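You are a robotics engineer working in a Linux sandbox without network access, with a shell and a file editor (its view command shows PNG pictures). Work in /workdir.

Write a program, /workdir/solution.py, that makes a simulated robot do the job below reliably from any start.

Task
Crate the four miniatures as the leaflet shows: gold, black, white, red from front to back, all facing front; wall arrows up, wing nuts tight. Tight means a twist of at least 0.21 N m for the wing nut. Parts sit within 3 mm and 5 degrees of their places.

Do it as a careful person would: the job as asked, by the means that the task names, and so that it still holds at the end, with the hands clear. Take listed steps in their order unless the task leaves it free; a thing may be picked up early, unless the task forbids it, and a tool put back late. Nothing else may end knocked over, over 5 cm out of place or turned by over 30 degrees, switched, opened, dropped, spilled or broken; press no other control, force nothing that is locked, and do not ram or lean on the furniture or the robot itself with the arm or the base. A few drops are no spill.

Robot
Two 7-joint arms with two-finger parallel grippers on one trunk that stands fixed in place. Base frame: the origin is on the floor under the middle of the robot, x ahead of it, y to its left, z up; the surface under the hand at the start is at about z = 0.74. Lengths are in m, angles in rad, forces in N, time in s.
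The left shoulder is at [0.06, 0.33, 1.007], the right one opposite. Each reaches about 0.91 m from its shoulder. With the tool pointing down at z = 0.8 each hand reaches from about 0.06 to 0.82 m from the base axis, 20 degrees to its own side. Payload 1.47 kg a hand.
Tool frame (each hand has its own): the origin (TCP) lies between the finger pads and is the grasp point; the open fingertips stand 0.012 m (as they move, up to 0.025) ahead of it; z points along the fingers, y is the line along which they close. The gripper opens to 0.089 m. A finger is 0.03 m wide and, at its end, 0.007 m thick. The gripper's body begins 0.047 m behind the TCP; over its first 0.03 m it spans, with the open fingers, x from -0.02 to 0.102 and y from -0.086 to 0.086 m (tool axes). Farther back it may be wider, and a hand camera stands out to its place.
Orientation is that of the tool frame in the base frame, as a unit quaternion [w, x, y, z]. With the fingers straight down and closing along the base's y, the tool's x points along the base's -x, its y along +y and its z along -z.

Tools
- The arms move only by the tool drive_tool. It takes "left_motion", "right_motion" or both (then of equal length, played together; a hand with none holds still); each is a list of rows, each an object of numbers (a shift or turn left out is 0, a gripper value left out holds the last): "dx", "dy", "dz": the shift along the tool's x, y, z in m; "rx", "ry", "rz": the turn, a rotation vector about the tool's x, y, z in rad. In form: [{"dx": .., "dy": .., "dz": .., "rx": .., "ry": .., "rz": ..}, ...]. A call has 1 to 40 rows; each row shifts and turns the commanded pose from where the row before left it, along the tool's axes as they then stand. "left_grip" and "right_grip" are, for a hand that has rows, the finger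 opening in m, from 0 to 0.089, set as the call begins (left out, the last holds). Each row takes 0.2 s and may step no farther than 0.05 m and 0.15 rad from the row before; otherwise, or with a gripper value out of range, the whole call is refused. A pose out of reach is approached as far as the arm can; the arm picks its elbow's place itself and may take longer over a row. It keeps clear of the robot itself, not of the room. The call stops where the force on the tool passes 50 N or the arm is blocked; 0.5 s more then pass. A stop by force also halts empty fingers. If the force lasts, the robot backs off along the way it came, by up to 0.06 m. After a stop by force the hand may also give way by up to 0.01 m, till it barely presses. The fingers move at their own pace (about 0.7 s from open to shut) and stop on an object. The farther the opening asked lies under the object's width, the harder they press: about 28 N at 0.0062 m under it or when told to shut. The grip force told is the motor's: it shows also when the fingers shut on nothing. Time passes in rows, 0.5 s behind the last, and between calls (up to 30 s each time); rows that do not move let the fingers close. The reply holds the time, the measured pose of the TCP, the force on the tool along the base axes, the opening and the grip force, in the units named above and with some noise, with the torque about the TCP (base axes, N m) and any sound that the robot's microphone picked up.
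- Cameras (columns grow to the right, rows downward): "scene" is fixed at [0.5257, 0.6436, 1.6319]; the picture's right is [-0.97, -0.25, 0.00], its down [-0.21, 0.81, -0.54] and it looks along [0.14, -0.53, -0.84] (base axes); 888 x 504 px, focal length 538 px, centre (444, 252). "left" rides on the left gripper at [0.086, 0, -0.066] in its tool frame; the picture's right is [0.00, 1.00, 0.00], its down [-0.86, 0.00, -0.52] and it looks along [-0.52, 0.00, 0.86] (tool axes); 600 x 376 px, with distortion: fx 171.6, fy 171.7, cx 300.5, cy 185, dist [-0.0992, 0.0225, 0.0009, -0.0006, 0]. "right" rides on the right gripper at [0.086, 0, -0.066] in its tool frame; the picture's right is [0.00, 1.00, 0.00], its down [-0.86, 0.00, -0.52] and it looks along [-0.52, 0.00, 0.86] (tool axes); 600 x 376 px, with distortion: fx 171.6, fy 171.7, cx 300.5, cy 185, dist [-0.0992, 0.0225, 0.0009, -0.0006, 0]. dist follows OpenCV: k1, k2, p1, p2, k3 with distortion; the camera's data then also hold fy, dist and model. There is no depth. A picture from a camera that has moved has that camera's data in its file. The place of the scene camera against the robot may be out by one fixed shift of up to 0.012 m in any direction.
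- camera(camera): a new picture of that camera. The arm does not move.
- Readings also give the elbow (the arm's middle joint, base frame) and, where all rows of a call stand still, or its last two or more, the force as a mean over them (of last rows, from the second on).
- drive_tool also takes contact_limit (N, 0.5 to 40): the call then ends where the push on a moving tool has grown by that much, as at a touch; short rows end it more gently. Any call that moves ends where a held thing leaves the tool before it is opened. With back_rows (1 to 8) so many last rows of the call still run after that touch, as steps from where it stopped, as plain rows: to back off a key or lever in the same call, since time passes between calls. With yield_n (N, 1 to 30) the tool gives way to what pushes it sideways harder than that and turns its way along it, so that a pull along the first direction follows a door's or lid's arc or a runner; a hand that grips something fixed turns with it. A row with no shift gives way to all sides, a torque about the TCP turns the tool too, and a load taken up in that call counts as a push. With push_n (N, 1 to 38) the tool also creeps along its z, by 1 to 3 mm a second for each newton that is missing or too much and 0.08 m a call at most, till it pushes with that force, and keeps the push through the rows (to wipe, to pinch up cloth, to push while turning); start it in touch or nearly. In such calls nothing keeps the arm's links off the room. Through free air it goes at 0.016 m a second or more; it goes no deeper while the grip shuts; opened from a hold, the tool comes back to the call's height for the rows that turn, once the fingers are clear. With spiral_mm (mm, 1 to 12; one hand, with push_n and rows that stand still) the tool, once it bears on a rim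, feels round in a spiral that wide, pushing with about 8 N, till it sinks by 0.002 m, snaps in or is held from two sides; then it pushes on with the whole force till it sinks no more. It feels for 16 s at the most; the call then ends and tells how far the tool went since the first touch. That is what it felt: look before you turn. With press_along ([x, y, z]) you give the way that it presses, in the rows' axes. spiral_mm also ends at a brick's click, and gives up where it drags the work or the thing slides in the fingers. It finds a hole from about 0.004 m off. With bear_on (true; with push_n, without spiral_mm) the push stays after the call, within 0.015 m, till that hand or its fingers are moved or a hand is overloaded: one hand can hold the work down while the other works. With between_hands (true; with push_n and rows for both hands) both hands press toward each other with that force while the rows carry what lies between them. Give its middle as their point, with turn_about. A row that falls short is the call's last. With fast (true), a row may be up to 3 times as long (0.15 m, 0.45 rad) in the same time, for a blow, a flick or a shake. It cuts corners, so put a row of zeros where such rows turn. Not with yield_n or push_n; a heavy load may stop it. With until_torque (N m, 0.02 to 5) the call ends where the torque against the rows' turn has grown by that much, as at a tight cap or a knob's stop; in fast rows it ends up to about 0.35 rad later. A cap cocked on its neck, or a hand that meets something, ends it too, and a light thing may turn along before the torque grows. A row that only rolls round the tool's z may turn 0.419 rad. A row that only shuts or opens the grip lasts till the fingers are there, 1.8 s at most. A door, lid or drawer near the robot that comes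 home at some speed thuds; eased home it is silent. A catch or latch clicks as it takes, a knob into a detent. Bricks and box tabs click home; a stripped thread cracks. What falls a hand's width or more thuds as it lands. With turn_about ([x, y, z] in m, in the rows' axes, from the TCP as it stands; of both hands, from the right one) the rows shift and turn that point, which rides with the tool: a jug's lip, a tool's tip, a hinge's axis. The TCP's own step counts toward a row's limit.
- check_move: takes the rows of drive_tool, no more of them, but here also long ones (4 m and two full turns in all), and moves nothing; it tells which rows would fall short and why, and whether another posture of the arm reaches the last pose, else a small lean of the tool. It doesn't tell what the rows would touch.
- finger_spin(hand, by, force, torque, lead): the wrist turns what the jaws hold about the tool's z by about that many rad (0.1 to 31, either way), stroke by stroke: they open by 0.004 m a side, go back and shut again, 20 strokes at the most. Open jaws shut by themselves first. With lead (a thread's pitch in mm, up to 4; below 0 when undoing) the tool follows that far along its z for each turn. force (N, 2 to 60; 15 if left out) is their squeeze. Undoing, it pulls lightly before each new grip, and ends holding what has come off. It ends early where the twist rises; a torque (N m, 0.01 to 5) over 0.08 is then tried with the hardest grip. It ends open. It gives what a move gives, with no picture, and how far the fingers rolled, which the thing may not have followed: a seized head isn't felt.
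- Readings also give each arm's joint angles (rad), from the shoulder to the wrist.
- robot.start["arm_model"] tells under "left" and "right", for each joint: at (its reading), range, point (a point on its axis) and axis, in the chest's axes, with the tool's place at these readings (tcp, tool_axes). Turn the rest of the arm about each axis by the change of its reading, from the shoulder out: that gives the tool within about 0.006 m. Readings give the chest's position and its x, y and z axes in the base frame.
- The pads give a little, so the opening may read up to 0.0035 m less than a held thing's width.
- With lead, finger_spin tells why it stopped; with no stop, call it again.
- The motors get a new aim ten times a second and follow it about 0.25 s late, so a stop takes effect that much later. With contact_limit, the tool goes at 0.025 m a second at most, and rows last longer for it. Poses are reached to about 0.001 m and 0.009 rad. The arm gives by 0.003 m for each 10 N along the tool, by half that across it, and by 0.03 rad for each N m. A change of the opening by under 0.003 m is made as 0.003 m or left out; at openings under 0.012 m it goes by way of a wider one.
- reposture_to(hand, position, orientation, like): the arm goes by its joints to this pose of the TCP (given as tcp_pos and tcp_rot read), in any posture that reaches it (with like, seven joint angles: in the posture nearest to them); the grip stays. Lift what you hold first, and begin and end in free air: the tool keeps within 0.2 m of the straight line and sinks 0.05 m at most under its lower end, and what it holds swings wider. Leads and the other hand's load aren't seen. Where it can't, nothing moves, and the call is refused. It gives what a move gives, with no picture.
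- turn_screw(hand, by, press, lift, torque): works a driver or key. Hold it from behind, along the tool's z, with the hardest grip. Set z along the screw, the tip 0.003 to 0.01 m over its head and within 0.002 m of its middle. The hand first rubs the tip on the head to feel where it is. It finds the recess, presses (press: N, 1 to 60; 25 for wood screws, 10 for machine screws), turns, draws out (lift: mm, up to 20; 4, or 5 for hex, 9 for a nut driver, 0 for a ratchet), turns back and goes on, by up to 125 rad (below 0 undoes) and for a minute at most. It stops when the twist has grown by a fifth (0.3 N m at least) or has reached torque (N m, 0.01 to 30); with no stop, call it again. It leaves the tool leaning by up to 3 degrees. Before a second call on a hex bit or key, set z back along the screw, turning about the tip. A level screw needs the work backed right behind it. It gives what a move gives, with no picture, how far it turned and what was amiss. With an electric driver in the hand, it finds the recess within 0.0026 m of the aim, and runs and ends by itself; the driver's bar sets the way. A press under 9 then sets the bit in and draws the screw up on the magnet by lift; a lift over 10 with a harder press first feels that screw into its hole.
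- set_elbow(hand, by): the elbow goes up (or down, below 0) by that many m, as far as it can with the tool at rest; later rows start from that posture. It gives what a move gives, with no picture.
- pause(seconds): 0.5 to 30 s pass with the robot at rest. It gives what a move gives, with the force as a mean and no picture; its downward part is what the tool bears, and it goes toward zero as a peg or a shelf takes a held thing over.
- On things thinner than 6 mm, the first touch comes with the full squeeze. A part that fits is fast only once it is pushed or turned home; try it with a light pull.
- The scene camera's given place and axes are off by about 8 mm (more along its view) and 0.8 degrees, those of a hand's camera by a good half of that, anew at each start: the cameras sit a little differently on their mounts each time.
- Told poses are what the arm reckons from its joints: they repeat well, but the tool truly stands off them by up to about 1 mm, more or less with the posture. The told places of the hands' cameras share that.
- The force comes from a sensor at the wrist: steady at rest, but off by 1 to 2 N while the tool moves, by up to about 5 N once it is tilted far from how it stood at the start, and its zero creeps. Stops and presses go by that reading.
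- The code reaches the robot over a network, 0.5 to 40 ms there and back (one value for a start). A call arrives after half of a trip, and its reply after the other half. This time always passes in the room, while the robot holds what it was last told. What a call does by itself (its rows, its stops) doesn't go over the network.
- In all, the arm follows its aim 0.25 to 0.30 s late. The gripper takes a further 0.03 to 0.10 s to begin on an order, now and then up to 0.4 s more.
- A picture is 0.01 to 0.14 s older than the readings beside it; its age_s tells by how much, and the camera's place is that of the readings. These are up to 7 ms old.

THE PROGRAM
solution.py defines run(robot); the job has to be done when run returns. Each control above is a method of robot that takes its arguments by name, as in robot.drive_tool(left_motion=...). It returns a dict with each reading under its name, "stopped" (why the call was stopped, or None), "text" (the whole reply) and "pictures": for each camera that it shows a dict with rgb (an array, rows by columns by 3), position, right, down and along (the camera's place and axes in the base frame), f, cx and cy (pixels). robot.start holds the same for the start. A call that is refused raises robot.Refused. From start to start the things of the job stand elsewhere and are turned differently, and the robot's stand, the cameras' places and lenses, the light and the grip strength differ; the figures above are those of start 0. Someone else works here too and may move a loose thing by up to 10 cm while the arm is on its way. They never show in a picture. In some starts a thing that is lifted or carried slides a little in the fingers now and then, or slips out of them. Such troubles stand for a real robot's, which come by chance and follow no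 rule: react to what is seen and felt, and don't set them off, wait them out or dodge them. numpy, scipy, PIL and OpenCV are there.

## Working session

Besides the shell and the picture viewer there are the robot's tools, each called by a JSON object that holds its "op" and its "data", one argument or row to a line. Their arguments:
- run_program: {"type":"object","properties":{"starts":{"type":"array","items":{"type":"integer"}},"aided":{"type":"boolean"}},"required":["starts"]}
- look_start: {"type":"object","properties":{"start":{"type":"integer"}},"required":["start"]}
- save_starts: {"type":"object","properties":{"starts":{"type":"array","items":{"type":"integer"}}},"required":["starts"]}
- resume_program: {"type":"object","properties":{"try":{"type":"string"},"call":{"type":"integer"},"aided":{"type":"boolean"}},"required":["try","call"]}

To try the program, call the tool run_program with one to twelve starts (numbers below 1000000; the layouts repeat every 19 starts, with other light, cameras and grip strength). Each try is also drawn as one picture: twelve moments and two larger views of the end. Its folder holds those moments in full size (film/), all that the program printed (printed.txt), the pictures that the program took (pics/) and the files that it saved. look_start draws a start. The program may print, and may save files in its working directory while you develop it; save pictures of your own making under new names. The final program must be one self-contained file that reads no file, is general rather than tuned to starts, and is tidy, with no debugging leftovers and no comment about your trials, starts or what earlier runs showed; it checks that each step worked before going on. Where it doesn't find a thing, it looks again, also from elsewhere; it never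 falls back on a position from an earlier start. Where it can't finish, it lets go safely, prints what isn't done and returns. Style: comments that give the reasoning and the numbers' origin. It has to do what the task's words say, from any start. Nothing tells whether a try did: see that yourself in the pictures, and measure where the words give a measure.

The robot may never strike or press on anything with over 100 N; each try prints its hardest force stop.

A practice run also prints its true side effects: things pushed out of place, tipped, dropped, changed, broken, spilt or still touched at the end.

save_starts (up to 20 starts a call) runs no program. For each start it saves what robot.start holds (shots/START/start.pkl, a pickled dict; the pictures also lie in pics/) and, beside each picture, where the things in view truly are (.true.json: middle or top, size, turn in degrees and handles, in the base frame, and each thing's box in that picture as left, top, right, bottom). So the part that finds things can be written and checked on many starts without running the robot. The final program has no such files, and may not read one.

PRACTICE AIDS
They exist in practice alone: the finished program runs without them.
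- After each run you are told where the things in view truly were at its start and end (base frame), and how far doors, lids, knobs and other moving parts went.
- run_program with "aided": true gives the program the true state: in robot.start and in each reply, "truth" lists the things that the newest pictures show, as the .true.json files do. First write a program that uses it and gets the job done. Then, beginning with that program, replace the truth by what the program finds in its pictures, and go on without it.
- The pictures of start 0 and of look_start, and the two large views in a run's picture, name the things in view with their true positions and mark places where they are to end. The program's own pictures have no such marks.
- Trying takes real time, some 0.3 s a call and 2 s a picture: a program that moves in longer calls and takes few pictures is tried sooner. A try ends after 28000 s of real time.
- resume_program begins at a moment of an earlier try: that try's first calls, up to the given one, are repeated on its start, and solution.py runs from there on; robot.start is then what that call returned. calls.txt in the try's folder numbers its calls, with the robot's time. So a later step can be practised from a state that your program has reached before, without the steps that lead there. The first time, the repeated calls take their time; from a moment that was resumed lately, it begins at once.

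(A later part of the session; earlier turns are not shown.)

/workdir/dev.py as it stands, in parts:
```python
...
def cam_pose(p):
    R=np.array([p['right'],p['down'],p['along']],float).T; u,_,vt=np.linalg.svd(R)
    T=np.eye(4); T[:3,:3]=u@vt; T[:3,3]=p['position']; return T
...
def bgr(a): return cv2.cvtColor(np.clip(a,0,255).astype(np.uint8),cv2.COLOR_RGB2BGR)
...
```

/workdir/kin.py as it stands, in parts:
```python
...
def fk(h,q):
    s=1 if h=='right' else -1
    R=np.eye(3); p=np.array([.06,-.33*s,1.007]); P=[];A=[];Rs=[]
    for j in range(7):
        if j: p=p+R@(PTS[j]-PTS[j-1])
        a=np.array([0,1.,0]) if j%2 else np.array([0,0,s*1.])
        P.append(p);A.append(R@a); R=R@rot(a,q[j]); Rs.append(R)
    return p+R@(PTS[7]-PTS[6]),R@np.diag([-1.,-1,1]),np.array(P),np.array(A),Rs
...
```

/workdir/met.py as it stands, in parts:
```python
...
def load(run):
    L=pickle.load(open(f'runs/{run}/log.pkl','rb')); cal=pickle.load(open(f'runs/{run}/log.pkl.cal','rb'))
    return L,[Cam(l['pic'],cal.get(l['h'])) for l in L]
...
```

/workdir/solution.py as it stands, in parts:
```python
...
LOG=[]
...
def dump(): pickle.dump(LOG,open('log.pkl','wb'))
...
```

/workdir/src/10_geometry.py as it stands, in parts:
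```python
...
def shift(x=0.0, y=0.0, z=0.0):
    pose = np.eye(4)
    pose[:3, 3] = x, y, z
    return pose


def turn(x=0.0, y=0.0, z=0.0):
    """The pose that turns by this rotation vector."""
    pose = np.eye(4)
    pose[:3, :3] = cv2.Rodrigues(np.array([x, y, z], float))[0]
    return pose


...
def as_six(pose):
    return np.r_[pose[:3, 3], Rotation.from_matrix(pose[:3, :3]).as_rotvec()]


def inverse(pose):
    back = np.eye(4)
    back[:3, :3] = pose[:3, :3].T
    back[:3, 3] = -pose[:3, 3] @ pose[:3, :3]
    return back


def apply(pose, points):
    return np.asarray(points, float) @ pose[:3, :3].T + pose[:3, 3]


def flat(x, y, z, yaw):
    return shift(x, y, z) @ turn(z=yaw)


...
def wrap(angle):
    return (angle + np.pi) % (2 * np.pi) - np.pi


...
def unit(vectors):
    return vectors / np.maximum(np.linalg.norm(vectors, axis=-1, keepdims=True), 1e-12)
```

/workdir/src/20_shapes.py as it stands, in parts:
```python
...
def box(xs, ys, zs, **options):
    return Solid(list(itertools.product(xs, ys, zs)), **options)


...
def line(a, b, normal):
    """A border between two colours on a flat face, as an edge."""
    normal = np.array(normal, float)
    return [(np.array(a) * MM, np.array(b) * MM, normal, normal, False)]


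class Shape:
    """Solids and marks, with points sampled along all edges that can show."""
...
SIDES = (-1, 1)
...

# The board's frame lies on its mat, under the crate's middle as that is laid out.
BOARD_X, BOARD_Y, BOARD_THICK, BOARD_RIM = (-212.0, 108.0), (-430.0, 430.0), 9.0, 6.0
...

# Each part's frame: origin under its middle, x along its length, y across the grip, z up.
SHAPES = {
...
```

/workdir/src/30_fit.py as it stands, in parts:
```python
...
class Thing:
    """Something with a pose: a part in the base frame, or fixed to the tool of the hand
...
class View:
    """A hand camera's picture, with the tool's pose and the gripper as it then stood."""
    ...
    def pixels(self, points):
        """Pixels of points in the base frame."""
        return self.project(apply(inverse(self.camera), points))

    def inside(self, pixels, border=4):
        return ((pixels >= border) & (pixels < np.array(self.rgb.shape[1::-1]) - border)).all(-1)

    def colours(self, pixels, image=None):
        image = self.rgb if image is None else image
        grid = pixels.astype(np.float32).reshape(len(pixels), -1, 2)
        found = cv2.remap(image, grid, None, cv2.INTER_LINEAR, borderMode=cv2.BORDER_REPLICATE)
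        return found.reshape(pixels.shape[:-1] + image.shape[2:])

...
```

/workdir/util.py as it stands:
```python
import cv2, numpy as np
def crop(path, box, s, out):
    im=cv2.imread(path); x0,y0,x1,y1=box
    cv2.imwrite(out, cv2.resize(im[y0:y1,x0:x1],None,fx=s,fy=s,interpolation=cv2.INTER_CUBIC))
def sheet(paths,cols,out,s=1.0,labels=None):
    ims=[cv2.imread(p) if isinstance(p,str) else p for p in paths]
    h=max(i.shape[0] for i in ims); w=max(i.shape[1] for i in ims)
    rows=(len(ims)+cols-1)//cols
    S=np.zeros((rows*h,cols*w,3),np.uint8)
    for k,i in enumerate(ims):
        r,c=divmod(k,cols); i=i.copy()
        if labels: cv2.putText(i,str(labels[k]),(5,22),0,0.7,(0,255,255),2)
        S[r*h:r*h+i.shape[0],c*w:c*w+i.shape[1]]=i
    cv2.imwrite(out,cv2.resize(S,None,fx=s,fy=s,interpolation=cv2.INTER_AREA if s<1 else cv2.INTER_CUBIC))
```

```bash
cd /workdir; python - <<'EOF'
s=open('src/20_shapes.py').read()
old=s[s.index("# The board's frame lies"):s.index("# Each part's frame")]
new='''# The board's frame lies in the middle of its green mat; the racks are pairs of cleats on it.
MAT, BOARD_RIM, BOARD_THICK = (156.7, 422.0), 8.0, 9.0
RACK_X, FRAME_RACK_Y, WALL_RACK_Y = (-120.0, -40.0, 40.0, 120.0), 185.0, 350.0


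def board_shape():
    x1, y1 = np.add(MAT, BOARD_RIM)
    solids = [box((-x1, x1), (-y1, y1), (-BOARD_THICK, 0), drawn=False)]
    for x, side in itertools.product(RACK_X, SIDES):
        solids += [box((x + 7 * side, x + 15 * side), (FRAME_RACK_Y - 40, FRAME_RACK_Y + 40), (0, 13)),
                   box((x + 3 * side, x + 11 * side), (WALL_RACK_Y - 45, WALL_RACK_Y + 45), (0, 19))]
    mat = [(MAT[0] * sx, MAT[1] * sy, 0) for sx, sy in ((-1, -1), (1, -1), (1, 1), (-1, 1))]
    return Shape(solids, [e for k in range(4) for e in line(mat[k - 1], mat[k], (0, 0, 1))], spacing=5.0)


'''
s=s.replace(old,new)
open('src/20_shapes.py','w').write(s)
EOF
cat > t6.py <<'EOF'
from dev import *
NOM=shift(.0864,0,-.066)@turn(-.426,-.4256,1.528)
ims=[]
for i in range(19):
    s=pickle.load(open('shots/%d/start.pkl'%i,'rb'))
    T={}
    for f in glob.glob('shots/%d/pics/*.true.json'%i):
        for t in json.load(open(f))['things']: T[(t['name'],tuple(t['centre']))]=t
    g=[t for t in T.values() if t['name'].startswith('gold')][0]; c=np.array(g['centre'][:2])+(-.04,-.185)
    for h in ('left','right'):
        p=s['pictures'][h]; v=View(p,h,Thing('m',NOM),cam_pose(p)@inverse(NOM),.089)
        w=np.median(v.rgb[335:370,230:370].reshape(-1,3),0)
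        def med(P):
            uv=v.pixels(P); ok=v.inside(uv)&(uv[:,1]<210)
            return np.median(v.colours(uv[ok]),0) if ok.sum()>5 else np.zeros(3)+1
        P=np.array([(c[0]+x,c[1]+y,.749) for x in np.arange(-.15,.15,.01) for y in np.arange(-.42,.42,.01)]); uv=v.pixels(P); ok=v.inside(uv)&(uv[:,1]<210); C=v.colours(uv[ok]); C=C[(C[:,1]>C[:,0])&(C[:,1]>C[:,2])&(C[:,1]>40)]
        m=np.median(C,0)
        wd=med(np.array([(c[0]+x,c[1]+y,.74) for x in np.arange(.17,.2,.005) for y in np.arange(-.5,.5,.01)]))
        print(i,h[0],w,w/w[1],'mat',m/w,np.log(m/w)[[0,2]]-np.log(m/w)[1],'wood',wd/w,np.log(wd/w)[[0,2]]-np.log(wd/w)[1])
        if h=='right': ims.append(bgr(v.rgb))
sheet(ims[:12],3,'v/a.png',0.8)
EOF
python t6.py
```

```text
0 l [128. 118. 108.] [1.08 1.   0.92] mat [0.83 0.98 0.83] [-0.16 -0.17] wood [0.01 0.01 0.01] [-0.08  0.09]
0 r [146. 138. 126.] [1.06 1.   0.91] mat [0.65 0.77 0.64] [-0.16 -0.19] wood [0.01 0.01 0.01] [-0.06  0.09]
1 l [132. 115. 100.] [1.15 1.   0.87] mat [0.66 0.83 0.76] [-0.23 -0.08] wood [1.17 0.96 0.7 ] [ 0.19 -0.32]
1 r [120. 114. 109.] [1.05 1.   0.96] mat [0.72 0.86 0.73] [-0.17 -0.16] wood [0.01 0.01 0.01] [-0.05  0.04]
2 l [112. 105.  99.] [1.07 1.   0.94] mat [0.64 0.77 0.65] [-0.19 -0.17] wood [1.17 0.95 0.65] [ 0.21 -0.38]
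2 r [136. 126. 120.] [1.08 1.   0.95] mat [0.52 0.63 0.53] [-0.19 -0.18] wood [0.01 0.01 0.01] [-0.08  0.05]
3 l [138. 124. 112.] [1.11 1.   0.9 ] mat [0.67 0.82 0.72] [-0.2  -0.13] wood [1.19 0.99 0.68] [ 0.19 -0.37]
3 r [149. 139. 128.] [1.07 1.   0.92] mat [0.56 0.65 0.55] [-0.15 -0.16] wood [1.   0.8  0.55] [ 0.23 -0.37]
4 l [140. 132. 121.] [1.06 1.   0.92] mat [0.59 0.7  0.6 ] [-0.18 -0.16] wood [0.01 0.01 0.01] [-0.06  0.09]
4 r [132. 129. 119.] [1.02 1.   0.92] mat [0.57 0.69 0.58] [-0.18 -0.17] wood [0.01 0.01 0.01] [-0.02  0.08]
5 l [158. 143. 129.] [1.1 1.  0.9] mat [0.71 0.87 0.78] [-0.2  -0.11] wood [0.98 0.82 0.57] [ 0.17 -0.36]
5 r [149. 131. 112.] [1.14 1.   0.85] mat [0.69 0.85 0.76] [-0.2  -0.11] wood [1.02 0.84 0.61] [ 0.19 -0.32]
6 l [131. 141. 120.] [0.93 1.   0.85] mat [0.8  0.85 0.8 ] [-0.06 -0.06] wood [1.17 0.89 0.77] [ 0.28 -0.14]
6 r [138. 133. 123.] [1.04 1.   0.92] mat [0.72 0.85 0.74] [-0.16 -0.13] wood [0.01 0.01 0.01] [-0.04  0.08]
7 l [139. 128. 117.] [1.09 1.   0.91] mat [0.71 0.85 0.72] [-0.17 -0.16] wood [0.01 0.01 0.01] [-0.08  0.09]
7 r [162. 142. 129.] [1.14 1.   0.91] mat [0.56 0.67 0.56] [-0.19 -0.18] wood [0.01 0.01 0.01] [-0.13  0.1 ]
8 l [154. 142. 131.] [1.08 1.   0.92] mat [0.63 0.79 0.71] [-0.22 -0.1 ] wood [0.98 0.79 0.55] [ 0.21 -0.37]
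8 r [135.  126.5 114. ] [1.07 1.   0.9 ] mat [0.55 0.67 0.6 ] [-0.2  -0.11] wood [0.89 0.72 0.51] [ 0.22 -0.34]
9 l [172. 165. 160.] [1.04 1.   0.97] mat [0.71 0.84 0.73] [-0.17 -0.15] wood [0.01 0.01 0.01] [-0.04  0.03]
9 r [129. 127. 123.] [1.02 1.   0.97] mat [0.6  0.71 0.61] [-0.17 -0.16] wood [0.01 0.01 0.01] [-0.02  0.03]
10 l [121. 114. 107.] [1.06 1.   0.94] mat [0.8  0.97 0.87] [-0.18 -0.11] wood [0.01 0.01 0.01] [-0.06  0.06]
10 r [125. 121. 115.] [1.03 1.   0.95] mat [0.66 0.77 0.68] [-0.16 -0.13] wood [0.01 0.01 0.01] [-0.03  0.05]
11 l [142. 140. 136.] [1.01 1.   0.97] mat [0.67 0.81 0.71] [-0.19 -0.13] wood [0.01 0.01 0.01] [-0.01  0.03]
11 r [137. 139. 137.] [0.99 1.   0.99] mat [0.59 0.71 0.61] [-0.18 -0.15] wood [0.01 0.01 0.01] [0.01 0.01]
12 l [128. 117. 108.] [1.09 1.   0.92] mat [0.65 0.77 0.65] [-0.17 -0.16] wood [0.01 0.01 0.01] [-0.09  0.08]
12 r [126. 124. 117.] [1.02 1.   0.94] mat [0.58 0.67 0.57] [-0.14 -0.16] wood [0.01 0.01 0.01] [-0.02  0.06]
13 l [94. 90. 87.] [1.04 1.   0.97] mat [0.7  0.87 0.77] [-0.21 -0.11] wood [0.01 0.01 0.01] [-0.04  0.03]
13 r [118. 112. 105.] [1.05 1.   0.94] mat [0.65 0.8  0.71] [-0.2  -0.11] wood [0.01 0.01 0.01] [-0.05  0.06]
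14 l [210. 198. 180.] [1.06 1.   0.91] mat [0.48 0.55 0.47] [-0.15 -0.15] wood [0.   0.01 0.01] [-0.06  0.1 ]
14 r [195. 178. 162.] [1.1  1.   0.91] mat [0.45 0.52 0.43] [-0.16 -0.19] wood [0.01 0.01 0.01] [-0.09  0.09]
15 l [102.  95.  87.] [1.07 1.   0.92] mat [0.73 0.88 0.78] [-0.19 -0.12] wood [0.01 0.01 0.01] [-0.07  0.09]
15 r [102. 101.  92.] [1.01 1.   0.91] mat [0.78 0.93 0.84] [-0.17 -0.1 ] wood [0.01 0.01 0.01] [-0.01  0.09]
16 l [229. 217. 203.] [1.06 1.   0.94] mat [0.43 0.49 0.41] [-0.14 -0.17] wood [0. 0. 0.] [-0.05  0.07]
16 r [170. 158. 142.] [1.08 1.   0.9 ] mat [0.65 0.77 0.68] [-0.16 -0.12] wood [0.01 0.01 0.01] [-0.07  0.11]
17 l [129. 120. 113.] [1.08 1.   0.94] mat [0.72 0.85 0.72] [-0.16 -0.16] wood [0.01 0.01 0.01] [-0.07  0.06]
17 r [152. 143. 135.] [1.06 1.   0.94] mat [0.59 0.69 0.58] [-0.16 -0.17] wood [0.01 0.01 0.01] [-0.06  0.06]
18 l [134. 123. 111.] [1.09 1.   0.9 ] mat [0.66 0.8  0.7 ] [-0.2  -0.13] wood [0.01 0.01 0.01] [-0.09  0.1 ]
18 r [145. 139. 127.] [1.04 1.   0.91] mat [0.64 0.77 0.68] [-0.2  -0.13] wood [0.01 0.01 0.01] [-0.04  0.09]
```

View /workdir/v/a.png

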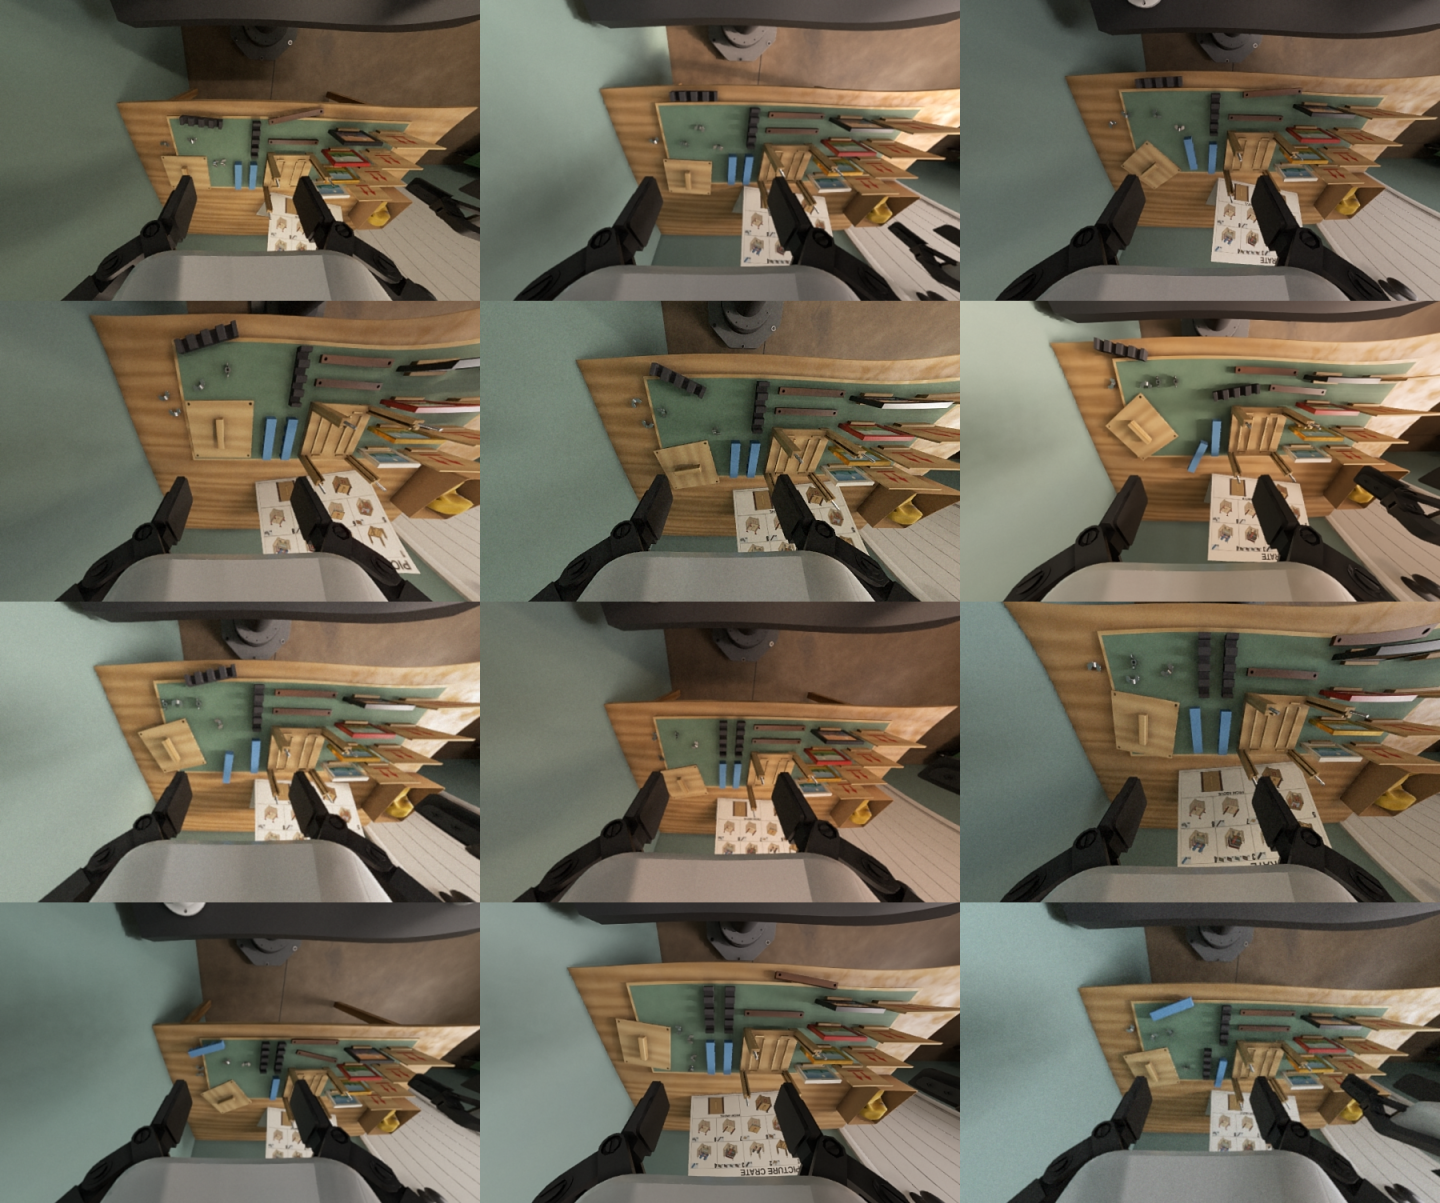

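```bash
cd /workdir; cat > src/40_arm.py <<'EOF'


# ------------------------------------------------------------------ the arms

# The hand camera's place on the tool as the robot tells it; calibration corrects it.
TOLD_MOUNT = shift(0.0864, 0, -0.066) @ turn(-0.426, -0.4256, 1.528)
OPEN = 0.089
ROW_KEYS = ("dx", "dy", "dz", "rx", "ry", "rz")


def pointing_down(point, yaw, lean=0.0):
    """A tool pose with the camera on the side that yaw names; lean lifts that side."""
    return flat(*point, yaw) @ turn(x=np.pi) @ turn(y=lean)


def between(a, b, share):
    """The pose that far along the straight way from a to b."""
    pose = a @ turn(*share * as_six(inverse(a) @ b)[3:])
    pose[:3, 3] = a[:3, 3] + share * (b[:3, 3] - a[:3, 3])
    return pose


class Linkage:
    """An arm's joints, from the robot's own arm model."""

    MOVING = [0, 1, 3, 4, 5, 6]     # the third joint stays at 0, which keeps the elbow upright

    def __init__(self, start, hand):
        model, chest = start["arm_model"][hand], np.array(start["chest axes"]).T
        self.at, self.range = np.array(model["at"]), np.array(model["range"])
        self.points = np.array(model["point"]) @ chest.T + start["chest position"]
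        self.axes = unit(np.array(model["axis"]) @ chest.T)
        self.tool = np.eye(4)
        self.tool[:3, :3] = Rotation.from_matrix(chest @ np.array(model["tool_axes"]).T).as_matrix()
        self.tool[:3, 3] = chest @ model["tcp"] + start["chest position"]
        self.shoulder = self.points[1]

    def forward(self, angles):
        """The tool's pose, and each joint's place and axis."""
        turned, moved = np.eye(3), np.zeros(3)
        points, axes = np.empty((7, 3)), np.empty((7, 3))
        for k, change in enumerate(angles - self.at):
            points[k], axes[k] = turned @ self.points[k] + moved, turned @ self.axes[k]
            turned = turned @ cv2.Rodrigues(self.axes[k] * change)[0]
            moved = points[k] - turned @ self.points[k]
        pose = np.eye(4)
        pose[:3, :3], pose[:3, 3] = turned @ self.tool[:3, :3], turned @ self.tool[:3, 3] + moved
        return pose, points, axes

    def solve(self, pose, near=None):
        """The elbow-up joint angles for a pose, or None where it lies beyond safe reach."""
        if near is None:
            x, y, _ = pose[:3, 3] - 0.2 * pose[:3, 2] - self.shoulder
            bearing, sense = np.arctan2(y, x), np.sign(self.axes[0, 2])
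            roll = wrap(bearing - np.arctan2(pose[0, 1], -pose[1, 1]))
            angles = np.array([sense * bearing, 0.2, 0, 1.7, 0, 1.2, sense * roll])
        else:
            angles = near * [1, 1, 0, 1, 1, 1, 1]
        for _ in range(25):
            tool, points, axes = self.forward(angles)
            error = np.r_[pose[:3, 3] - tool[:3, 3], cv2.Rodrigues(pose[:3, :3] @ tool[:3, :3].T)[0].ravel()]
            if np.abs(error).max() < 2e-4:
                angles[6] = wrap(angles[6]) if near is None else angles[6]
                inside = (angles > self.range[:, 0] + 0.08) & (angles < self.range[:, 1] - 0.08)
                # The elbow is straight at 2.74 rad and the wrist at 0; keep clear of both.
                return angles if inside.all() and angles[3] < 2.5 and angles[5] > 0.15 else None
            rates = np.c_[np.cross(axes, tool[:3, 3] - points), axes][self.MOVING].T
            step = rates.T @ np.linalg.solve(rates @ rates.T + 1e-5 * np.eye(6), error)
            angles[self.MOVING] += step * min(1, 0.4 / np.abs(step).max())
        return None


class Arm:
    """One arm with its gripper and camera."""

    def __init__(self, robot, hand):
        self.robot, self.hand, self.reply = robot, hand, robot.start
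        self.linkage = Linkage(robot.start, hand)
        self.mount = Thing("mount", TOLD_MOUNT)
        # The place told with a picture is the finer one; the plain readings lie up to 1 mm off it.
        self.offset = np.zeros(3)
        self.aim = self.pose
        self.held = None

    def read(self, name):
        return np.array(self.reply[f"{self.hand}_{name}"], float)

    @property
    def pose(self):
        pose = shift(*self.read("tcp_pos") + self.offset)
        pose[:3, :3] = Rotation.from_quat(np.roll(self.read("tcp_rot"), -1)).as_matrix()
        return pose

    @property
    def angles(self):
        return self.read("joint angles")

    @property
    def opening(self):
        return float(self.read("grip_width"))

    def drive(self, poses, opening=None, **options):
        """Leads the tool through the poses, one a row.  True if nothing stopped it."""
        for first in range(0, len(poses), 40):
            piece = poses[first:first + 40]
            rows = [dict(zip(ROW_KEYS, as_six(inverse(a) @ b).tolist()))
                    for a, b in zip([self.aim] + piece, piece)]
            if opening is not None:
                options[f"{self.hand}_grip"] = float(np.clip(opening, 0, OPEN))
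            self.reply = self.robot.drive_tool(**{f"{self.hand}_motion": rows}, **options)
            # Rows count from the last commanded pose, but after a stop from where the tool is.
            distance, angle = gap(piece[-1], self.pose)
            astray = self.reply["stopped"] or distance > 6 * MM or angle > 3 * DEG
            self.aim = self.pose if astray else piece[-1]
            if astray:
                return False
        return True

    def move(self, goal, step=0.03, **options):
        """A straight move that ends with two still rows, which give a steady force reading."""
        distance, angle = gap(self.aim, goal)
        count = int(max(distance / step, angle / 0.12)) + 1
        return self.drive([between(self.aim, goal, (k + 1) / count) for k in range(count)] + [goal] * 2, **options)

    def sweep(self, postures):
        """Follows straight lines in joint space, which stay in reach and roll the wrist the right way."""
        for goal in postures:
            start = self.linkage.solve(self.aim, self.angles)
            start = self.angles if start is None else start
            count = 1
            while True:
                shares = (1 - np.cos(np.linspace(0, np.pi, count + 1))) / 2
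                poses = [self.aim] + [self.linkage.forward(start + s * (goal - start))[0] for s in shares[1:]]
                steps = np.array([gap(a, b) for a, b in zip(poses, poses[1:])])
                if (steps < (0.045, 0.145)).all():
                    break
                count = int(count * (steps / (0.045, 0.145)).max()) + 1
            if not self.drive(poses[1:]):
                return False
        return True

    def grip(self, opening):
        self.drive([self.aim], opening)

    def look(self):
        picture = self.robot.camera(camera=self.hand)["pictures"][self.hand]
        camera = shift(*picture["position"])
        axes = np.array([picture[k] for k in ("right", "down", "along")]).T
        camera[:3, :3] = Rotation.from_matrix(axes).as_matrix()
        tool = camera @ inverse(TOLD_MOUNT)
        change = tool[:3, 3] - self.pose[:3, 3]
        self.offset, self.aim = self.offset + change, shift(*change) @ self.aim
        return View(picture, self.hand, self.mount, tool, self.opening)
EOF
cat > build.sh <<'EOF'
#!/bin/bash
# ./build.sh [extra dev file]: concatenates the final sources (plus a dev file) into solution.py
cd /workdir; cat src/[1-9][0-9]_*.py $1 > solution.py
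EOF
chmod +x build.sh
cat > src/x8.py <<'EOF'

import pickle,time,json,glob
def run(robot):
    A={h:Arm(robot,h) for h in ('left','right')}; LOG=[]
    def cam(x,y,z,yaw,lean):
        T=pointing_down((0,0,0),yaw*DEG,lean*DEG); return shift(*(np.array([x,y,z])-apply(T,TOLD_MOUNT[:3,3])))@T
    def go(h,T):
        a=A[h]; q=a.linkage.solve(T)
        if q is None: print('unreach',h,T[:3,3]); return False
        t=time.time(); t0=a.reply['time']; ok=a.sweep([q])
        print(h,ok,np.round(T[:3,3],3),'dq',np.round(a.angles-q,2),'err %.1f'%(gap(T,a.pose)[0]*1e3),'t %.1f real %.1f'%(a.reply['time']-t0,time.time()-t)); return ok
    def snap(h,tag):
        v=A[h].look(); LOG.append(dict(tag=tag,h=h,rgb=v.rgb.astype(np.uint8),tool=v.tool,focal=v.focal,centre=v.centre,lens=v.lens,opening=A[h].opening))
    tr=[t for t in robot.start['truth'] if t['name'].startswith('gold')][0]; cx,cy=np.array(tr['centre'][:2])+(.018,-.185)
    for h,s in (('left',1),('right',-1)):
        go(h,shift(0,0,max(0,1.06-A[h].pose[2,3]))@A[h].pose)
    go('left',cam(.40,.42,1.14,60,20)); snap('left','first')
    go('right',cam(.45,-.22,1.12,0,25)); snap('right','first')
    for dx,dy,z,yaw,lean in ((-.15,-.42,1.02,0,20),(0,-.40,1.02,20,25),(0,-.2,1.02,30,25),(-.17,-.2,1.02,0,15)):
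        if go('right',cam(cx+dx,cy+dy,z,yaw,lean)): snap('right','parts')
    for dx,dy,z,yaw,lean in ((-.15,0,1.07,0,25),(-.09,.06,1.07,110,10),(-.09,-.12,1.07,-70,10)):
        if go('right',cam(cx+dx,cy+dy,z,yaw,lean)): snap('right','crate')
    go('right',cam(.36,-.28,1.12,20,0))
    for dx,dy,z,yaw,lean in ((-.09,.12,1.07,70,10),(-.15,0.02,1.07,0,25),(-.09,-.06,1.07,-110,10)):
        if go('left',cam(cx+dx,cy+dy,z,yaw,lean)): snap('left','crate')
    for dx,dy,z,yaw,lean in ((-.24,.24,1.03,0,35),(-.02,.27,1.05,0,25)):
        if go('left',cam(cx+dx,cy+dy,z,yaw,lean)): snap('left','racks')
    pickle.dump(LOG,open('log.pkl','wb'))
EOF
./build.sh src/x8.py; python - <<'EOF'
from dev import *
s=pickle.load(open('shots/3/start.pkl','rb'))
import kin
for h in ('left','right'):
    K=Linkage(s,h)
    for T in (pointing_down((.5,.1,.9),0.3,.3),pointing_down((.6,-.1,.9),2.3,-.3),pointing_down((.6,.0,.8),-1.5,.6)):
        t=time.time(); q=K.solve(T); t=time.time()-t
        print(h,q,t, None if q is None else (kin.fk(h,q)[0]-T[:3,3])*1000)
EOF
```

```text
left [ 0.55  0.05  0.    2.25 -0.36  0.67  1.12] 0.0013279914855957031 [-0.02 -0.14  0.02]
left [0.66 0.61 0.   1.48 0.08 0.76 2.91] 0.0007617473602294922 [ 0.02 -0.25  0.06]
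left [ 0.43  0.63  0.    1.77  0.94  0.66 -1.81] 0.0009846687316894531 [ 0.03 -0.16  0.02]
right [ 0.81  0.38  0.    1.83 -0.23  0.68  0.67] 0.0006811618804931641 [ 0.1  -0.16  0.04]
right [ 0.5   0.4   0.    1.74 -0.36  0.96 -1.6 ] 0.0006387233734130859 [-0.02 -0.17  0.03]
right [ 0.73  1.15  0.    0.77 -0.46  1.61  2.3 ] 0.001003265380859375 [ 0.03 -0.21  0.05]
```

```bash
cd /workdir; python - <<'EOF'
s=open('src/40_arm.py').read()
s=s.replace("""                # The elbow is straight at 2.74 rad and the wrist at 0; keep clear of both.
                return angles if inside.all() and angles[3] < 2.5 and angles[5] > 0.15 else None""","""                # The elbow is straight at 0.4 rad and the wrist at 0; keep clear of both.
                return angles if inside.all() and angles[3] > 0.65 and angles[5] > 0.15 else None""")
open('src/40_arm.py','w').write(s)
EOF
./build.sh src/x8.py
```

```text
(no output)
```

{"op": "run_program", "data": {
  "starts": [0,9],
  "aided": true
}}

```text
start 0: the program ran to its end; ended at 66 s after 30 calls; force stops 0; side effects: none; picture: runs/009_start0/film.png
truly, at the start (base frame, m): gold framed miniature middle [0.617, 0.22, 0.794], turned -90.0 degrees; crate wall middle [0.697, 0.385, 0.805], turned -90.0 degrees; black framed miniature middle [0.457, 0.22, 0.794], turned -90.0 degrees; crate wall middle [0.617, 0.385, 0.805], turned -90.0 degrees; white framed miniature middle [0.697, 0.22, 0.794], turned -90.0 degrees; crate wall middle [0.537, 0.385, 0.805], turned -90.0 degrees; red framed miniature middle [0.537, 0.22, 0.794], turned -90.0 degrees; crate wall middle [0.457, 0.385, 0.805], turned -90.0 degrees; black foam comb middle [0.492, -0.1, 0.762], turned -90.0 degrees; blue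 foam comb middle [0.657, -0.1, 0.761], turned -90.0 degrees; lid batten middle [0.499, 0.035, 0.755], turned 0.0 degrees; black foam comb middle [0.428, -0.275, 0.762], turned -7.0 degrees; blue foam comb middle [0.657, -0.158, 0.761], turned -90.0 degrees; lid batten middle [0.408, 0.026, 0.754], turned 14.0 degrees; crate lid middle [0.656, -0.368, 0.763], turned 90.0 degrees; wing nut middle [0.599, -0.244, 0.756], turned 169.0 degrees
truly, at the end (base frame, m): gold framed miniature middle [0.617, 0.22, 0.794], turned -90.0 degrees; crate wall middle [0.697, 0.385, 0.805], turned -90.0 degrees; black framed miniature middle [0.457, 0.22, 0.794], turned -90.0 degrees; crate wall middle [0.617, 0.385, 0.805], turned -90.0 degrees; white framed miniature middle [0.697, 0.22, 0.794], turned -90.0 degrees; crate wall middle [0.537, 0.385, 0.805], turned -90.0 degrees; red framed miniature middle [0.537, 0.22, 0.794], turned -90.0 degrees; crate wall middle [0.457, 0.385, 0.805], turned -90.0 degrees; black foam comb middle [0.492, -0.1, 0.762], turned -90.0 degrees; blue foam comb middle [0.657, -0.1, 0.761], turned -90.0 degrees; lid batten middle [0.499, 0.035, 0.755], turned 0.0 degrees; black foam comb middle [0.428, -0.275, 0.762], turned -7.0 degrees; blue foam comb middle [0.657, -0.158, 0.761], turned -90.0 degrees; lid batten middle [0.408, 0.026, 0.754], turned 14.0 degrees; crate lid middle [0.656, -0.368, 0.763], turned 90.0 degrees; wing nut middle [0.599, -0.244, 0.756], turned 169.0 degrees
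left True [0.447 0.228 1.06 ] dq [ 1.06 -0.19 -0.86 -0.01 -0.34  0.06  0.31] err 0.8 t 0.8 real 0.8
right True [ 0.363 -0.147  1.1  ] dq [ 0.46 -0.03 -0.35 -0.01 -0.15  0.01  0.16] err 0.0 t 1.6 real 0.6
left True [0.371 0.369 1.048] dq [ 0.06 -0.   -0.04  0.   -0.03  0.01  0.03] err 1.2 t 11.1 real 9.5
right True [ 0.4   -0.22   1.024] dq [-0.19 -0.01  0.17  0.    0.18 -0.02 -0.14] err 0.6 t 18.0 real 6.0
right True [ 0.426 -0.385  0.928] dq [ 0.23 -0.02 -0.25  0.   -0.23 -0.    0.16] err 0.7 t 1.9 real 1.6
right True [ 0.588 -0.382  0.924] dq [ 0.51  0.01 -0.51 -0.01  0.04  0.02 -0.03] err 1.0 t 2.0 real 1.8
right True [ 0.591 -0.19   0.924] dq [ 0.32  0.   -0.32 -0.    0.05  0.   -0.03] err 1.3 t 2.8 real 2.2
right True [ 0.399 -0.165  0.934] dq [ 0.04  0.   -0.04 -0.   -0.03  0.01  0.03] err 1.1 t 2.8 real 2.5
right True [0.435 0.035 0.974] dq [-0.27 -0.    0.27  0.    0.   -0.01 -0.  ] err 0.9 t 3.0 real 2.4
right True [0.57  0.026 0.99 ] dq [-0.32  0.03  0.45  0.01 -0.23 -0.02  0.13] err 0.6 t 5.0 real 4.5
right True [ 0.52  -0.016  0.99 ] dq [ 0.03 -0.   -0.04  0.    0.01 -0.   -0.01] err 1.4 t 7.7 real 6.1
right False [ 0.279 -0.31   1.054] dq [ 0.49  0.11 -0.26 -0.12 -0.21  0.    0.5 ] err 40.7 t 4.4 real 3.6
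left True [0.52  0.086 0.99 ] dq [-0.24  0.    0.26  0.01 -0.05  0.    0.04] err 2.6 t 40.3 real 2.6
left True [0.435 0.055 0.974] dq [-0.32 -0.01  0.31  0.01  0.11 -0.02 -0.07] err 1.4 t 3.4 real 3.1
left True [0.57  0.044 0.99 ] dq [-0.22  0.01  0.28  0.01 -0.11 -0.02  0.07] err 2.2 t 5.0 real 3.1
unreach left [0.36208131 0.275      0.92637896]
left True [0.565 0.305 0.954] dq [ 0.01 -0.   -0.01  0.    0.01  0.   -0.01] err 1.2 t 5.0 real 3.8

start 9: the program ran to its end; ended at 56 s after 30 calls; force stops 0; side effects: none; picture: runs/009_start9/film.png
truly, at the start (base frame, m): gold framed miniature middle [0.667, 0.27, 0.794], turned -90.0 degrees; crate wall middle [0.747, 0.435, 0.805], turned -90.0 degrees; black framed miniature middle [0.507, 0.27, 0.794], turned -90.0 degrees; crate wall middle [0.667, 0.435, 0.805], turned -90.0 degrees; white framed miniature middle [0.747, 0.27, 0.794], turned -90.0 degrees; crate wall middle [0.587, 0.435, 0.805], turned -90.0 degrees; red framed miniature middle [0.587, 0.27, 0.794], turned -90.0 degrees; crate wall middle [0.507, 0.435, 0.805], turned -90.0 degrees; black foam comb middle [0.542, -0.05, 0.762], turned -90.0 degrees; blue foam comb middle [0.707, -0.05, 0.761], turned -90.0 degrees; lid batten middle [0.54, 0.101, 0.755], turned 166.0 degrees; black foam comb middle [0.542, -0.108, 0.762], turned -90.0 degrees; blue foam comb middle [0.501, -0.321, 0.761], turned 17.0 degrees; lid batten middle [0.475, 0.075, 0.755], turned -1.0 degrees; crate lid middle [0.782, -0.266, 0.763], turned -149.0 degrees; wing nut middle [0.575, -0.176, 0.756], turned 94.0 degrees
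truly, at the end (base frame, m): gold framed miniature middle [0.667, 0.27, 0.794], turned -90.0 degrees; crate wall middle [0.747, 0.435, 0.805], turned -90.0 degrees; black framed miniature middle [0.507, 0.27, 0.794], turned -90.0 degrees; crate wall middle [0.667, 0.435, 0.805], turned -90.0 degrees; white framed miniature middle [0.747, 0.27, 0.794], turned -90.0 degrees; crate wall middle [0.587, 0.435, 0.805], turned -90.0 degrees; red framed miniature middle [0.587, 0.27, 0.794], turned -90.0 degrees; crate wall middle [0.507, 0.435, 0.805], turned -90.0 degrees; black foam comb middle [0.542, -0.05, 0.762], turned -90.0 degrees; blue foam comb middle [0.707, -0.05, 0.761], turned -90.0 degrees; lid batten middle [0.54, 0.101, 0.755], turned 166.0 degrees; black foam comb middle [0.542, -0.108, 0.762], turned -90.0 degrees; blue foam comb middle [0.501, -0.321, 0.761], turned 17.0 degrees; lid batten middle [0.475, 0.075, 0.755], turned -1.0 degrees; crate lid middle [0.782, -0.266, 0.763], turned -149.0 degrees; wing nut middle [0.575, -0.176, 0.756], turned 94.0 degrees
left True [0.421 0.191 1.06 ] dq [ 0.31 -0.01 -0.26  0.   -0.08  0.    0.08] err 0.5 t 0.8 real 0.7
right True [ 0.339 -0.196  1.115] dq [ 0.08 -0.   -0.06 -0.   -0.03  0.    0.03] err 0.1 t 1.5 real 0.7
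left True [0.371 0.369 1.048] dq [-0.43 -0.04  0.31  0.01  0.26 -0.05 -0.25] err 0.2 t 11.1 real 8.8
right True [ 0.4   -0.22   1.024] dq [-0.61 -0.12  0.52 -0.01  0.6   0.04 -0.47] err 0.9 t 18.1 real 5.9
right True [ 0.476 -0.335  0.928] dq [-0.39 -0.02  0.4  -0.01  0.27  0.02 -0.2 ] err 0.8 t 1.8 real 1.5
right True [ 0.638 -0.332  0.924] dq [-0.35  0.01  0.36  0.01 -0.13 -0.02  0.09] err 0.9 t 1.9 real 1.6
right True [ 0.641 -0.14   0.924] dq [-0.42  0.02  0.44  0.01 -0.25 -0.01  0.17] err 1.4 t 2.0 real 1.5
right True [ 0.449 -0.115  0.934] dq [-0.52 -0.03  0.5   0.01  0.17 -0.01 -0.13] err 0.7 t 2.1 real 1.9
right True [0.485 0.085 0.974] dq [-0.61  0.06  0.68 -0.02 -0.21  0.09  0.13] err 0.5 t 2.2 real 1.7
unreach right [0.62018178 0.07581362 0.98999949]
right True [0.57  0.034 0.99 ] dq [-0.29  0.04  0.48 -0.   -0.28  0.05  0.13] err 1.0 t 3.4 real 2.9
right True [ 0.279 -0.31   1.054] dq [-0.07 -0.01  0.04  0.    0.03  0.   -0.05] err 1.1 t 4.4 real 3.6
left True [0.57  0.136 0.99 ] dq [-0.63  0.07  0.74 -0.01 -0.22  0.05  0.15] err 0.5 t 28.5 real 2.3
left True [0.485 0.105 0.974] dq [-0.73 -0.07  0.71  0.01  0.29 -0.04 -0.21] err 0.5 t 3.4 real 2.4
left True [0.62  0.094 0.99 ] dq [-0.58  0.14  0.85  0.01 -0.46  0.01  0.27] err 0.4 t 5.0 real 3.6
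left True [0.412 0.325 0.926] dq [-0.41 -0.08  0.62 -0.07  1.    0.17 -0.67] err 1.0 t 5.0 real 4.3
left True [0.615 0.355 0.954] dq [-0.99  0.03  0.99  0.01 -0.14 -0.    0.1 ] err 0.8 t 2.2 real 2.2
```

```bash
ls /workdir/runs
```

```text
002_start0
003_start3
004_start3
005_start3
006_start3
007_start3
008_start3
009_start0
009_start9
```

```bash
cd /workdir; python - <<'EOF'
s=open('src/40_arm.py').read()
old=s[s.index("    def sweep(self"):s.index("    def grip(self")]
new='''    def swing(self, angles):
        """Goes to a posture by its joints.  Rows would let the elbow wander toward the room's wall."""
        goal = self.linkage.forward(angles)[0]
        quaternion = np.roll(Rotation.from_matrix(goal[:3, :3]).as_quat(), 1)
        try:
            self.reply = self.robot.reposture_to(hand=self.hand, position=(goal[:3, 3] - self.offset).tolist(),
                                                 orientation=quaternion.tolist(), like=angles.tolist())
        except self.robot.Refused as why:
            print("refused", why)
            return False
        arrived = not self.reply["stopped"] and gap(goal, self.pose)[0] < 6 * MM
        self.aim = goal if arrived else self.pose
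        return arrived

'''
s=s.replace(old,new)
open('src/40_arm.py','w').write(s)
s=open('src/x8.py').read()
s=s.replace("ok=a.sweep([q])","q0=a.angles; ok=a.swing(q)").replace("print(h,ok,np.round(T[:3,3],3),'dq',np.round(a.angles-q,2),'err","OUT.append((h,ok,np.round(T[:3,3],3),'span %.2f dq %.2f'%(abs(q-q0).max(),abs(a.angles-q).max()),'err").replace("time.time()-t)); return ok","time.time()-t))); return ok").replace("LOG=[]","LOG=[];OUT=[]")
s=s.replace("print('unreach',h,T[:3,3])","OUT.append(('unreach',h,T[:3,3]))").replace("((-.24,.24,1.03,0,35),(-.02,.27,1.05,0,25))","((-.22,.24,1.05,0,15),(-.02,.27,1.05,0,25))").replace("(-.09,.06,1.07,110,10)","(-.13,.06,1.07,110,15)")
s+="    open('out.txt','w').write('\\n'.join(' '.join(map(str,o)) for o in OUT))\n"
open('src/x8.py','w').write(s)
EOF
./build.sh src/x8.py
```

```text
(no output)
```

{"op": "run_program", "data": {
  "starts": [20,21,24,25],
  "aided": true
}}

```text
start 20: the program ran to its end; ended at 44 s after 31 calls; force stops 0; side effects: none; picture: runs/010_start20/film.png
truly, at the start (base frame, m): gold framed miniature middle [0.567, 0.27, 0.794], turned -90.0 degrees; crate wall middle [0.647, 0.435, 0.805], turned -90.0 degrees; black framed miniature middle [0.407, 0.27, 0.794], turned -90.0 degrees; crate wall middle [0.567, 0.435, 0.805], turned -90.0 degrees; white framed miniature middle [0.647, 0.27, 0.794], turned -90.0 degrees; crate wall middle [0.487, 0.435, 0.805], turned -90.0 degrees; red framed miniature middle [0.487, 0.27, 0.794], turned -90.0 degrees; crate wall middle [0.407, 0.435, 0.805], turned -90.0 degrees; black foam comb middle [0.442, -0.05, 0.762], turned -90.0 degrees; blue foam comb middle [0.607, -0.05, 0.761], turned -90.0 degrees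; lid batten middle [0.449, 0.085, 0.755], turned 0.0 degrees; black foam comb middle [0.344, -0.225, 0.753], turned -1.0 degrees; blue foam comb middle [0.607, -0.108, 0.761], turned -90.0 degrees; lid batten middle [0.397, 0.085, 0.755], turned 0.0 degrees; crate lid middle [0.656, -0.276, 0.763], turned -94.0 degrees; wing nut middle [0.512, -0.158, 0.756], turned 74.0 degrees
truly, at the end (base frame, m): gold framed miniature middle [0.567, 0.27, 0.794], turned -90.0 degrees; crate wall middle [0.647, 0.435, 0.805], turned -90.0 degrees; black framed miniature middle [0.407, 0.27, 0.794], turned -90.0 degrees; crate wall middle [0.567, 0.435, 0.805], turned -90.0 degrees; white framed miniature middle [0.647, 0.27, 0.794], turned -90.0 degrees; crate wall middle [0.487, 0.435, 0.805], turned -90.0 degrees; red framed miniature middle [0.487, 0.27, 0.794], turned -90.0 degrees; crate wall middle [0.407, 0.435, 0.805], turned -90.0 degrees; black foam comb middle [0.442, -0.05, 0.762], turned -90.0 degrees; blue foam comb middle [0.607, -0.05, 0.761], turned -90.0 degrees; lid batten middle [0.449, 0.085, 0.755], turned 0.0 degrees; black foam comb middle [0.344, -0.225, 0.753], turned -1.0 degrees; blue foam comb middle [0.607, -0.108, 0.761], turned -90.0 degrees; lid batten middle [0.397, 0.085, 0.755], turned 0.0 degrees; crate lid middle [0.656, -0.276, 0.763], turned -94.0 degrees; wing nut middle [0.512, -0.158, 0.756], turned 74.0 degrees

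start 21: the program ran to its end; ended at 50 s after 31 calls; force stops 0; side effects: none; picture: runs/010_start21/film.png
truly, at the start (base frame, m): gold framed miniature middle [0.517, 0.17, 0.794], turned -90.0 degrees; crate wall middle [0.597, 0.335, 0.805], turned -90.0 degrees; black framed miniature middle [0.357, 0.17, 0.794], turned -90.0 degrees; crate wall middle [0.517, 0.335, 0.805], turned -90.0 degrees; white framed miniature middle [0.597, 0.17, 0.794], turned -90.0 degrees; crate wall middle [0.437, 0.335, 0.805], turned -90.0 degrees; red framed miniature middle [0.437, 0.17, 0.794], turned -90.0 degrees; crate wall middle [0.357, 0.335, 0.805], turned -90.0 degrees; black foam comb middle [0.392, -0.15, 0.762], turned -90.0 degrees; blue foam comb middle [0.557, -0.15, 0.761], turned -90.0 degrees; lid batten middle [0.399, -0.015, 0.755], turned 0.0 degrees; black foam comb middle [0.295, -0.313, 0.753], turned 2.0 degrees; blue foam comb middle [0.537, -0.228, 0.761], turned -81.0 degrees; lid batten middle [0.319, 0.022, 0.755], turned 6.0 degrees; crate lid middle [0.613, -0.395, 0.763], turned 41.0 degrees; wing nut middle [0.425, -0.5, 0.747], turned 120.0 degrees
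truly, at the end (base frame, m): gold framed miniature middle [0.517, 0.17, 0.794], turned -90.0 degrees; crate wall middle [0.597, 0.335, 0.805], turned -90.0 degrees; black framed miniature middle [0.357, 0.17, 0.794], turned -90.0 degrees; crate wall middle [0.517, 0.335, 0.805], turned -90.0 degrees; white framed miniature middle [0.597, 0.17, 0.794], turned -90.0 degrees; crate wall middle [0.437, 0.335, 0.805], turned -90.0 degrees; red framed miniature middle [0.437, 0.17, 0.794], turned -90.0 degrees; crate wall middle [0.357, 0.335, 0.805], turned -90.0 degrees; black foam comb middle [0.392, -0.15, 0.762], turned -90.0 degrees; blue foam comb middle [0.557, -0.15, 0.761], turned -90.0 degrees; lid batten middle [0.399, -0.015, 0.755], turned 0.0 degrees; black foam comb middle [0.295, -0.313, 0.753], turned 2.0 degrees; blue foam comb middle [0.537, -0.228, 0.761], turned -81.0 degrees; lid batten middle [0.319, 0.022, 0.755], turned 6.0 degrees; crate lid middle [0.613, -0.395, 0.763], turned 41.0 degrees; wing nut middle [0.425, -0.5, 0.747], turned 120.0 degrees

start 24: the program ran to its end; ended at 42 s after 27 calls; force stops 0; side effects: none; picture: runs/010_start24/film.png
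truly, at the start (base frame, m): gold framed miniature middle [0.467, 0.27, 0.794], turned -90.0 degrees; crate wall middle [0.547, 0.435, 0.805], turned -90.0 degrees; black framed miniature middle [0.307, 0.27, 0.794], turned -90.0 degrees; crate wall middle [0.467, 0.435, 0.805], turned -90.0 degrees; white framed miniature middle [0.547, 0.27, 0.794], turned -90.0 degrees; crate wall middle [0.387, 0.435, 0.805], turned -90.0 degrees; red framed miniature middle [0.387, 0.27, 0.794], turned -90.0 degrees; crate wall middle [0.307, 0.435, 0.805], turned -90.0 degrees; black foam comb middle [0.356, 0.002, 0.762], turned 11.0 degrees; blue foam comb middle [0.507, -0.05, 0.761], turned -90.0 degrees; lid batten middle [0.344, 0.193, 0.755], turned -2.0 degrees; black foam comb middle [0.245, -0.308, 0.759], turned 165.0 degrees; blue foam comb middle [0.583, -0.114, 0.761], turned -113.0 degrees; lid batten middle [0.297, 0.085, 0.755], turned 0.0 degrees; crate lid middle [0.48, -0.302, 0.763], turned 125.0 degrees; wing nut middle [0.327, -0.17, 0.758], turned 0.0 degrees
truly, at the end (base frame, m): gold framed miniature middle [0.467, 0.27, 0.794], turned -90.0 degrees; crate wall middle [0.547, 0.435, 0.805], turned -90.0 degrees; black framed miniature middle [0.307, 0.27, 0.794], turned -90.0 degrees; crate wall middle [0.467, 0.435, 0.805], turned -90.0 degrees; white framed miniature middle [0.547, 0.27, 0.794], turned -90.0 degrees; crate wall middle [0.387, 0.435, 0.805], turned -90.0 degrees; red framed miniature middle [0.387, 0.27, 0.794], turned -90.0 degrees; crate wall middle [0.307, 0.435, 0.805], turned -90.0 degrees; black foam comb middle [0.356, 0.002, 0.762], turned 11.0 degrees; blue foam comb middle [0.507, -0.05, 0.761], turned -90.0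 degrees; lid batten middle [0.344, 0.193, 0.755], turned -2.0 degrees; black foam comb middle [0.245, -0.308, 0.759], turned 165.0 degrees; blue foam comb middle [0.583, -0.114, 0.761], turned -113.0 degrees; lid batten middle [0.297, 0.085, 0.755], turned 0.0 degrees; crate lid middle [0.48, -0.302, 0.763], turned 125.0 degrees; wing nut middle [0.327, -0.17, 0.758], turned 0.0 degrees
refused it found no way there; nothing moved

start 25: the program ran to its end; ended at 44 s after 29 calls; force stops 0; side effects: none; picture: runs/010_start25/film.png
truly, at the start (base frame, m): gold framed miniature middle [0.517, 0.27, 0.794], turned -90.0 degrees; crate wall middle [0.597, 0.435, 0.805], turned -90.0 degrees; black framed miniature middle [0.357, 0.27, 0.794], turned -90.0 degrees; crate wall middle [0.517, 0.435, 0.805], turned -90.0 degrees; white framed miniature middle [0.597, 0.27, 0.794], turned -90.0 degrees; crate wall middle [0.437, 0.435, 0.805], turned -90.0 degrees; red framed miniature middle [0.437, 0.27, 0.794], turned -90.0 degrees; crate wall middle [0.357, 0.435, 0.805], turned -90.0 degrees; black foam comb middle [0.392, -0.05, 0.762], turned -90.0 degrees; blue foam comb middle [0.557, -0.05, 0.761], turned -90.0 degrees; lid batten middle [0.399, 0.085, 0.755], turned 0.0 degrees; black foam comb middle [0.305, -0.177, 0.76], turned 12.0 degrees; blue foam comb middle [0.606, -0.146, 0.761], turned 81.0 degrees; lid batten middle [0.347, 0.085, 0.755], turned 0.0 degrees; crate lid middle [0.53, -0.335, 0.763], turned 105.0 degrees; wing nut middle [0.374, -0.283, 0.756], turned 78.0 degrees
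truly, at the end (base frame, m): gold framed miniature middle [0.517, 0.27, 0.794], turned -90.0 degrees; crate wall middle [0.597, 0.435, 0.805], turned -90.0 degrees; black framed miniature middle [0.357, 0.27, 0.794], turned -90.0 degrees; crate wall middle [0.517, 0.435, 0.805], turned -90.0 degrees; white framed miniature middle [0.597, 0.27, 0.794], turned -90.0 degrees; crate wall middle [0.437, 0.435, 0.805], turned -90.0 degrees; red framed miniature middle [0.437, 0.27, 0.794], turned -90.0 degrees; crate wall middle [0.357, 0.435, 0.805], turned -90.0 degrees; black foam comb middle [0.392, -0.05, 0.762], turned -90.0 degrees; blue foam comb middle [0.557, -0.05, 0.761], turned -90.0 degrees; lid batten middle [0.399, 0.085, 0.755], turned 0.0 degrees; black foam comb middle [0.305, -0.177, 0.76], turned 12.0 degrees; blue foam comb middle [0.606, -0.146, 0.761], turned 81.0 degrees; lid batten middle [0.347, 0.085, 0.755], turned 0.0 degrees; crate lid middle [0.53, -0.335, 0.763], turned 105.0 degrees; wing nut middle [0.374, -0.283, 0.756], turned 78.0 degrees
```

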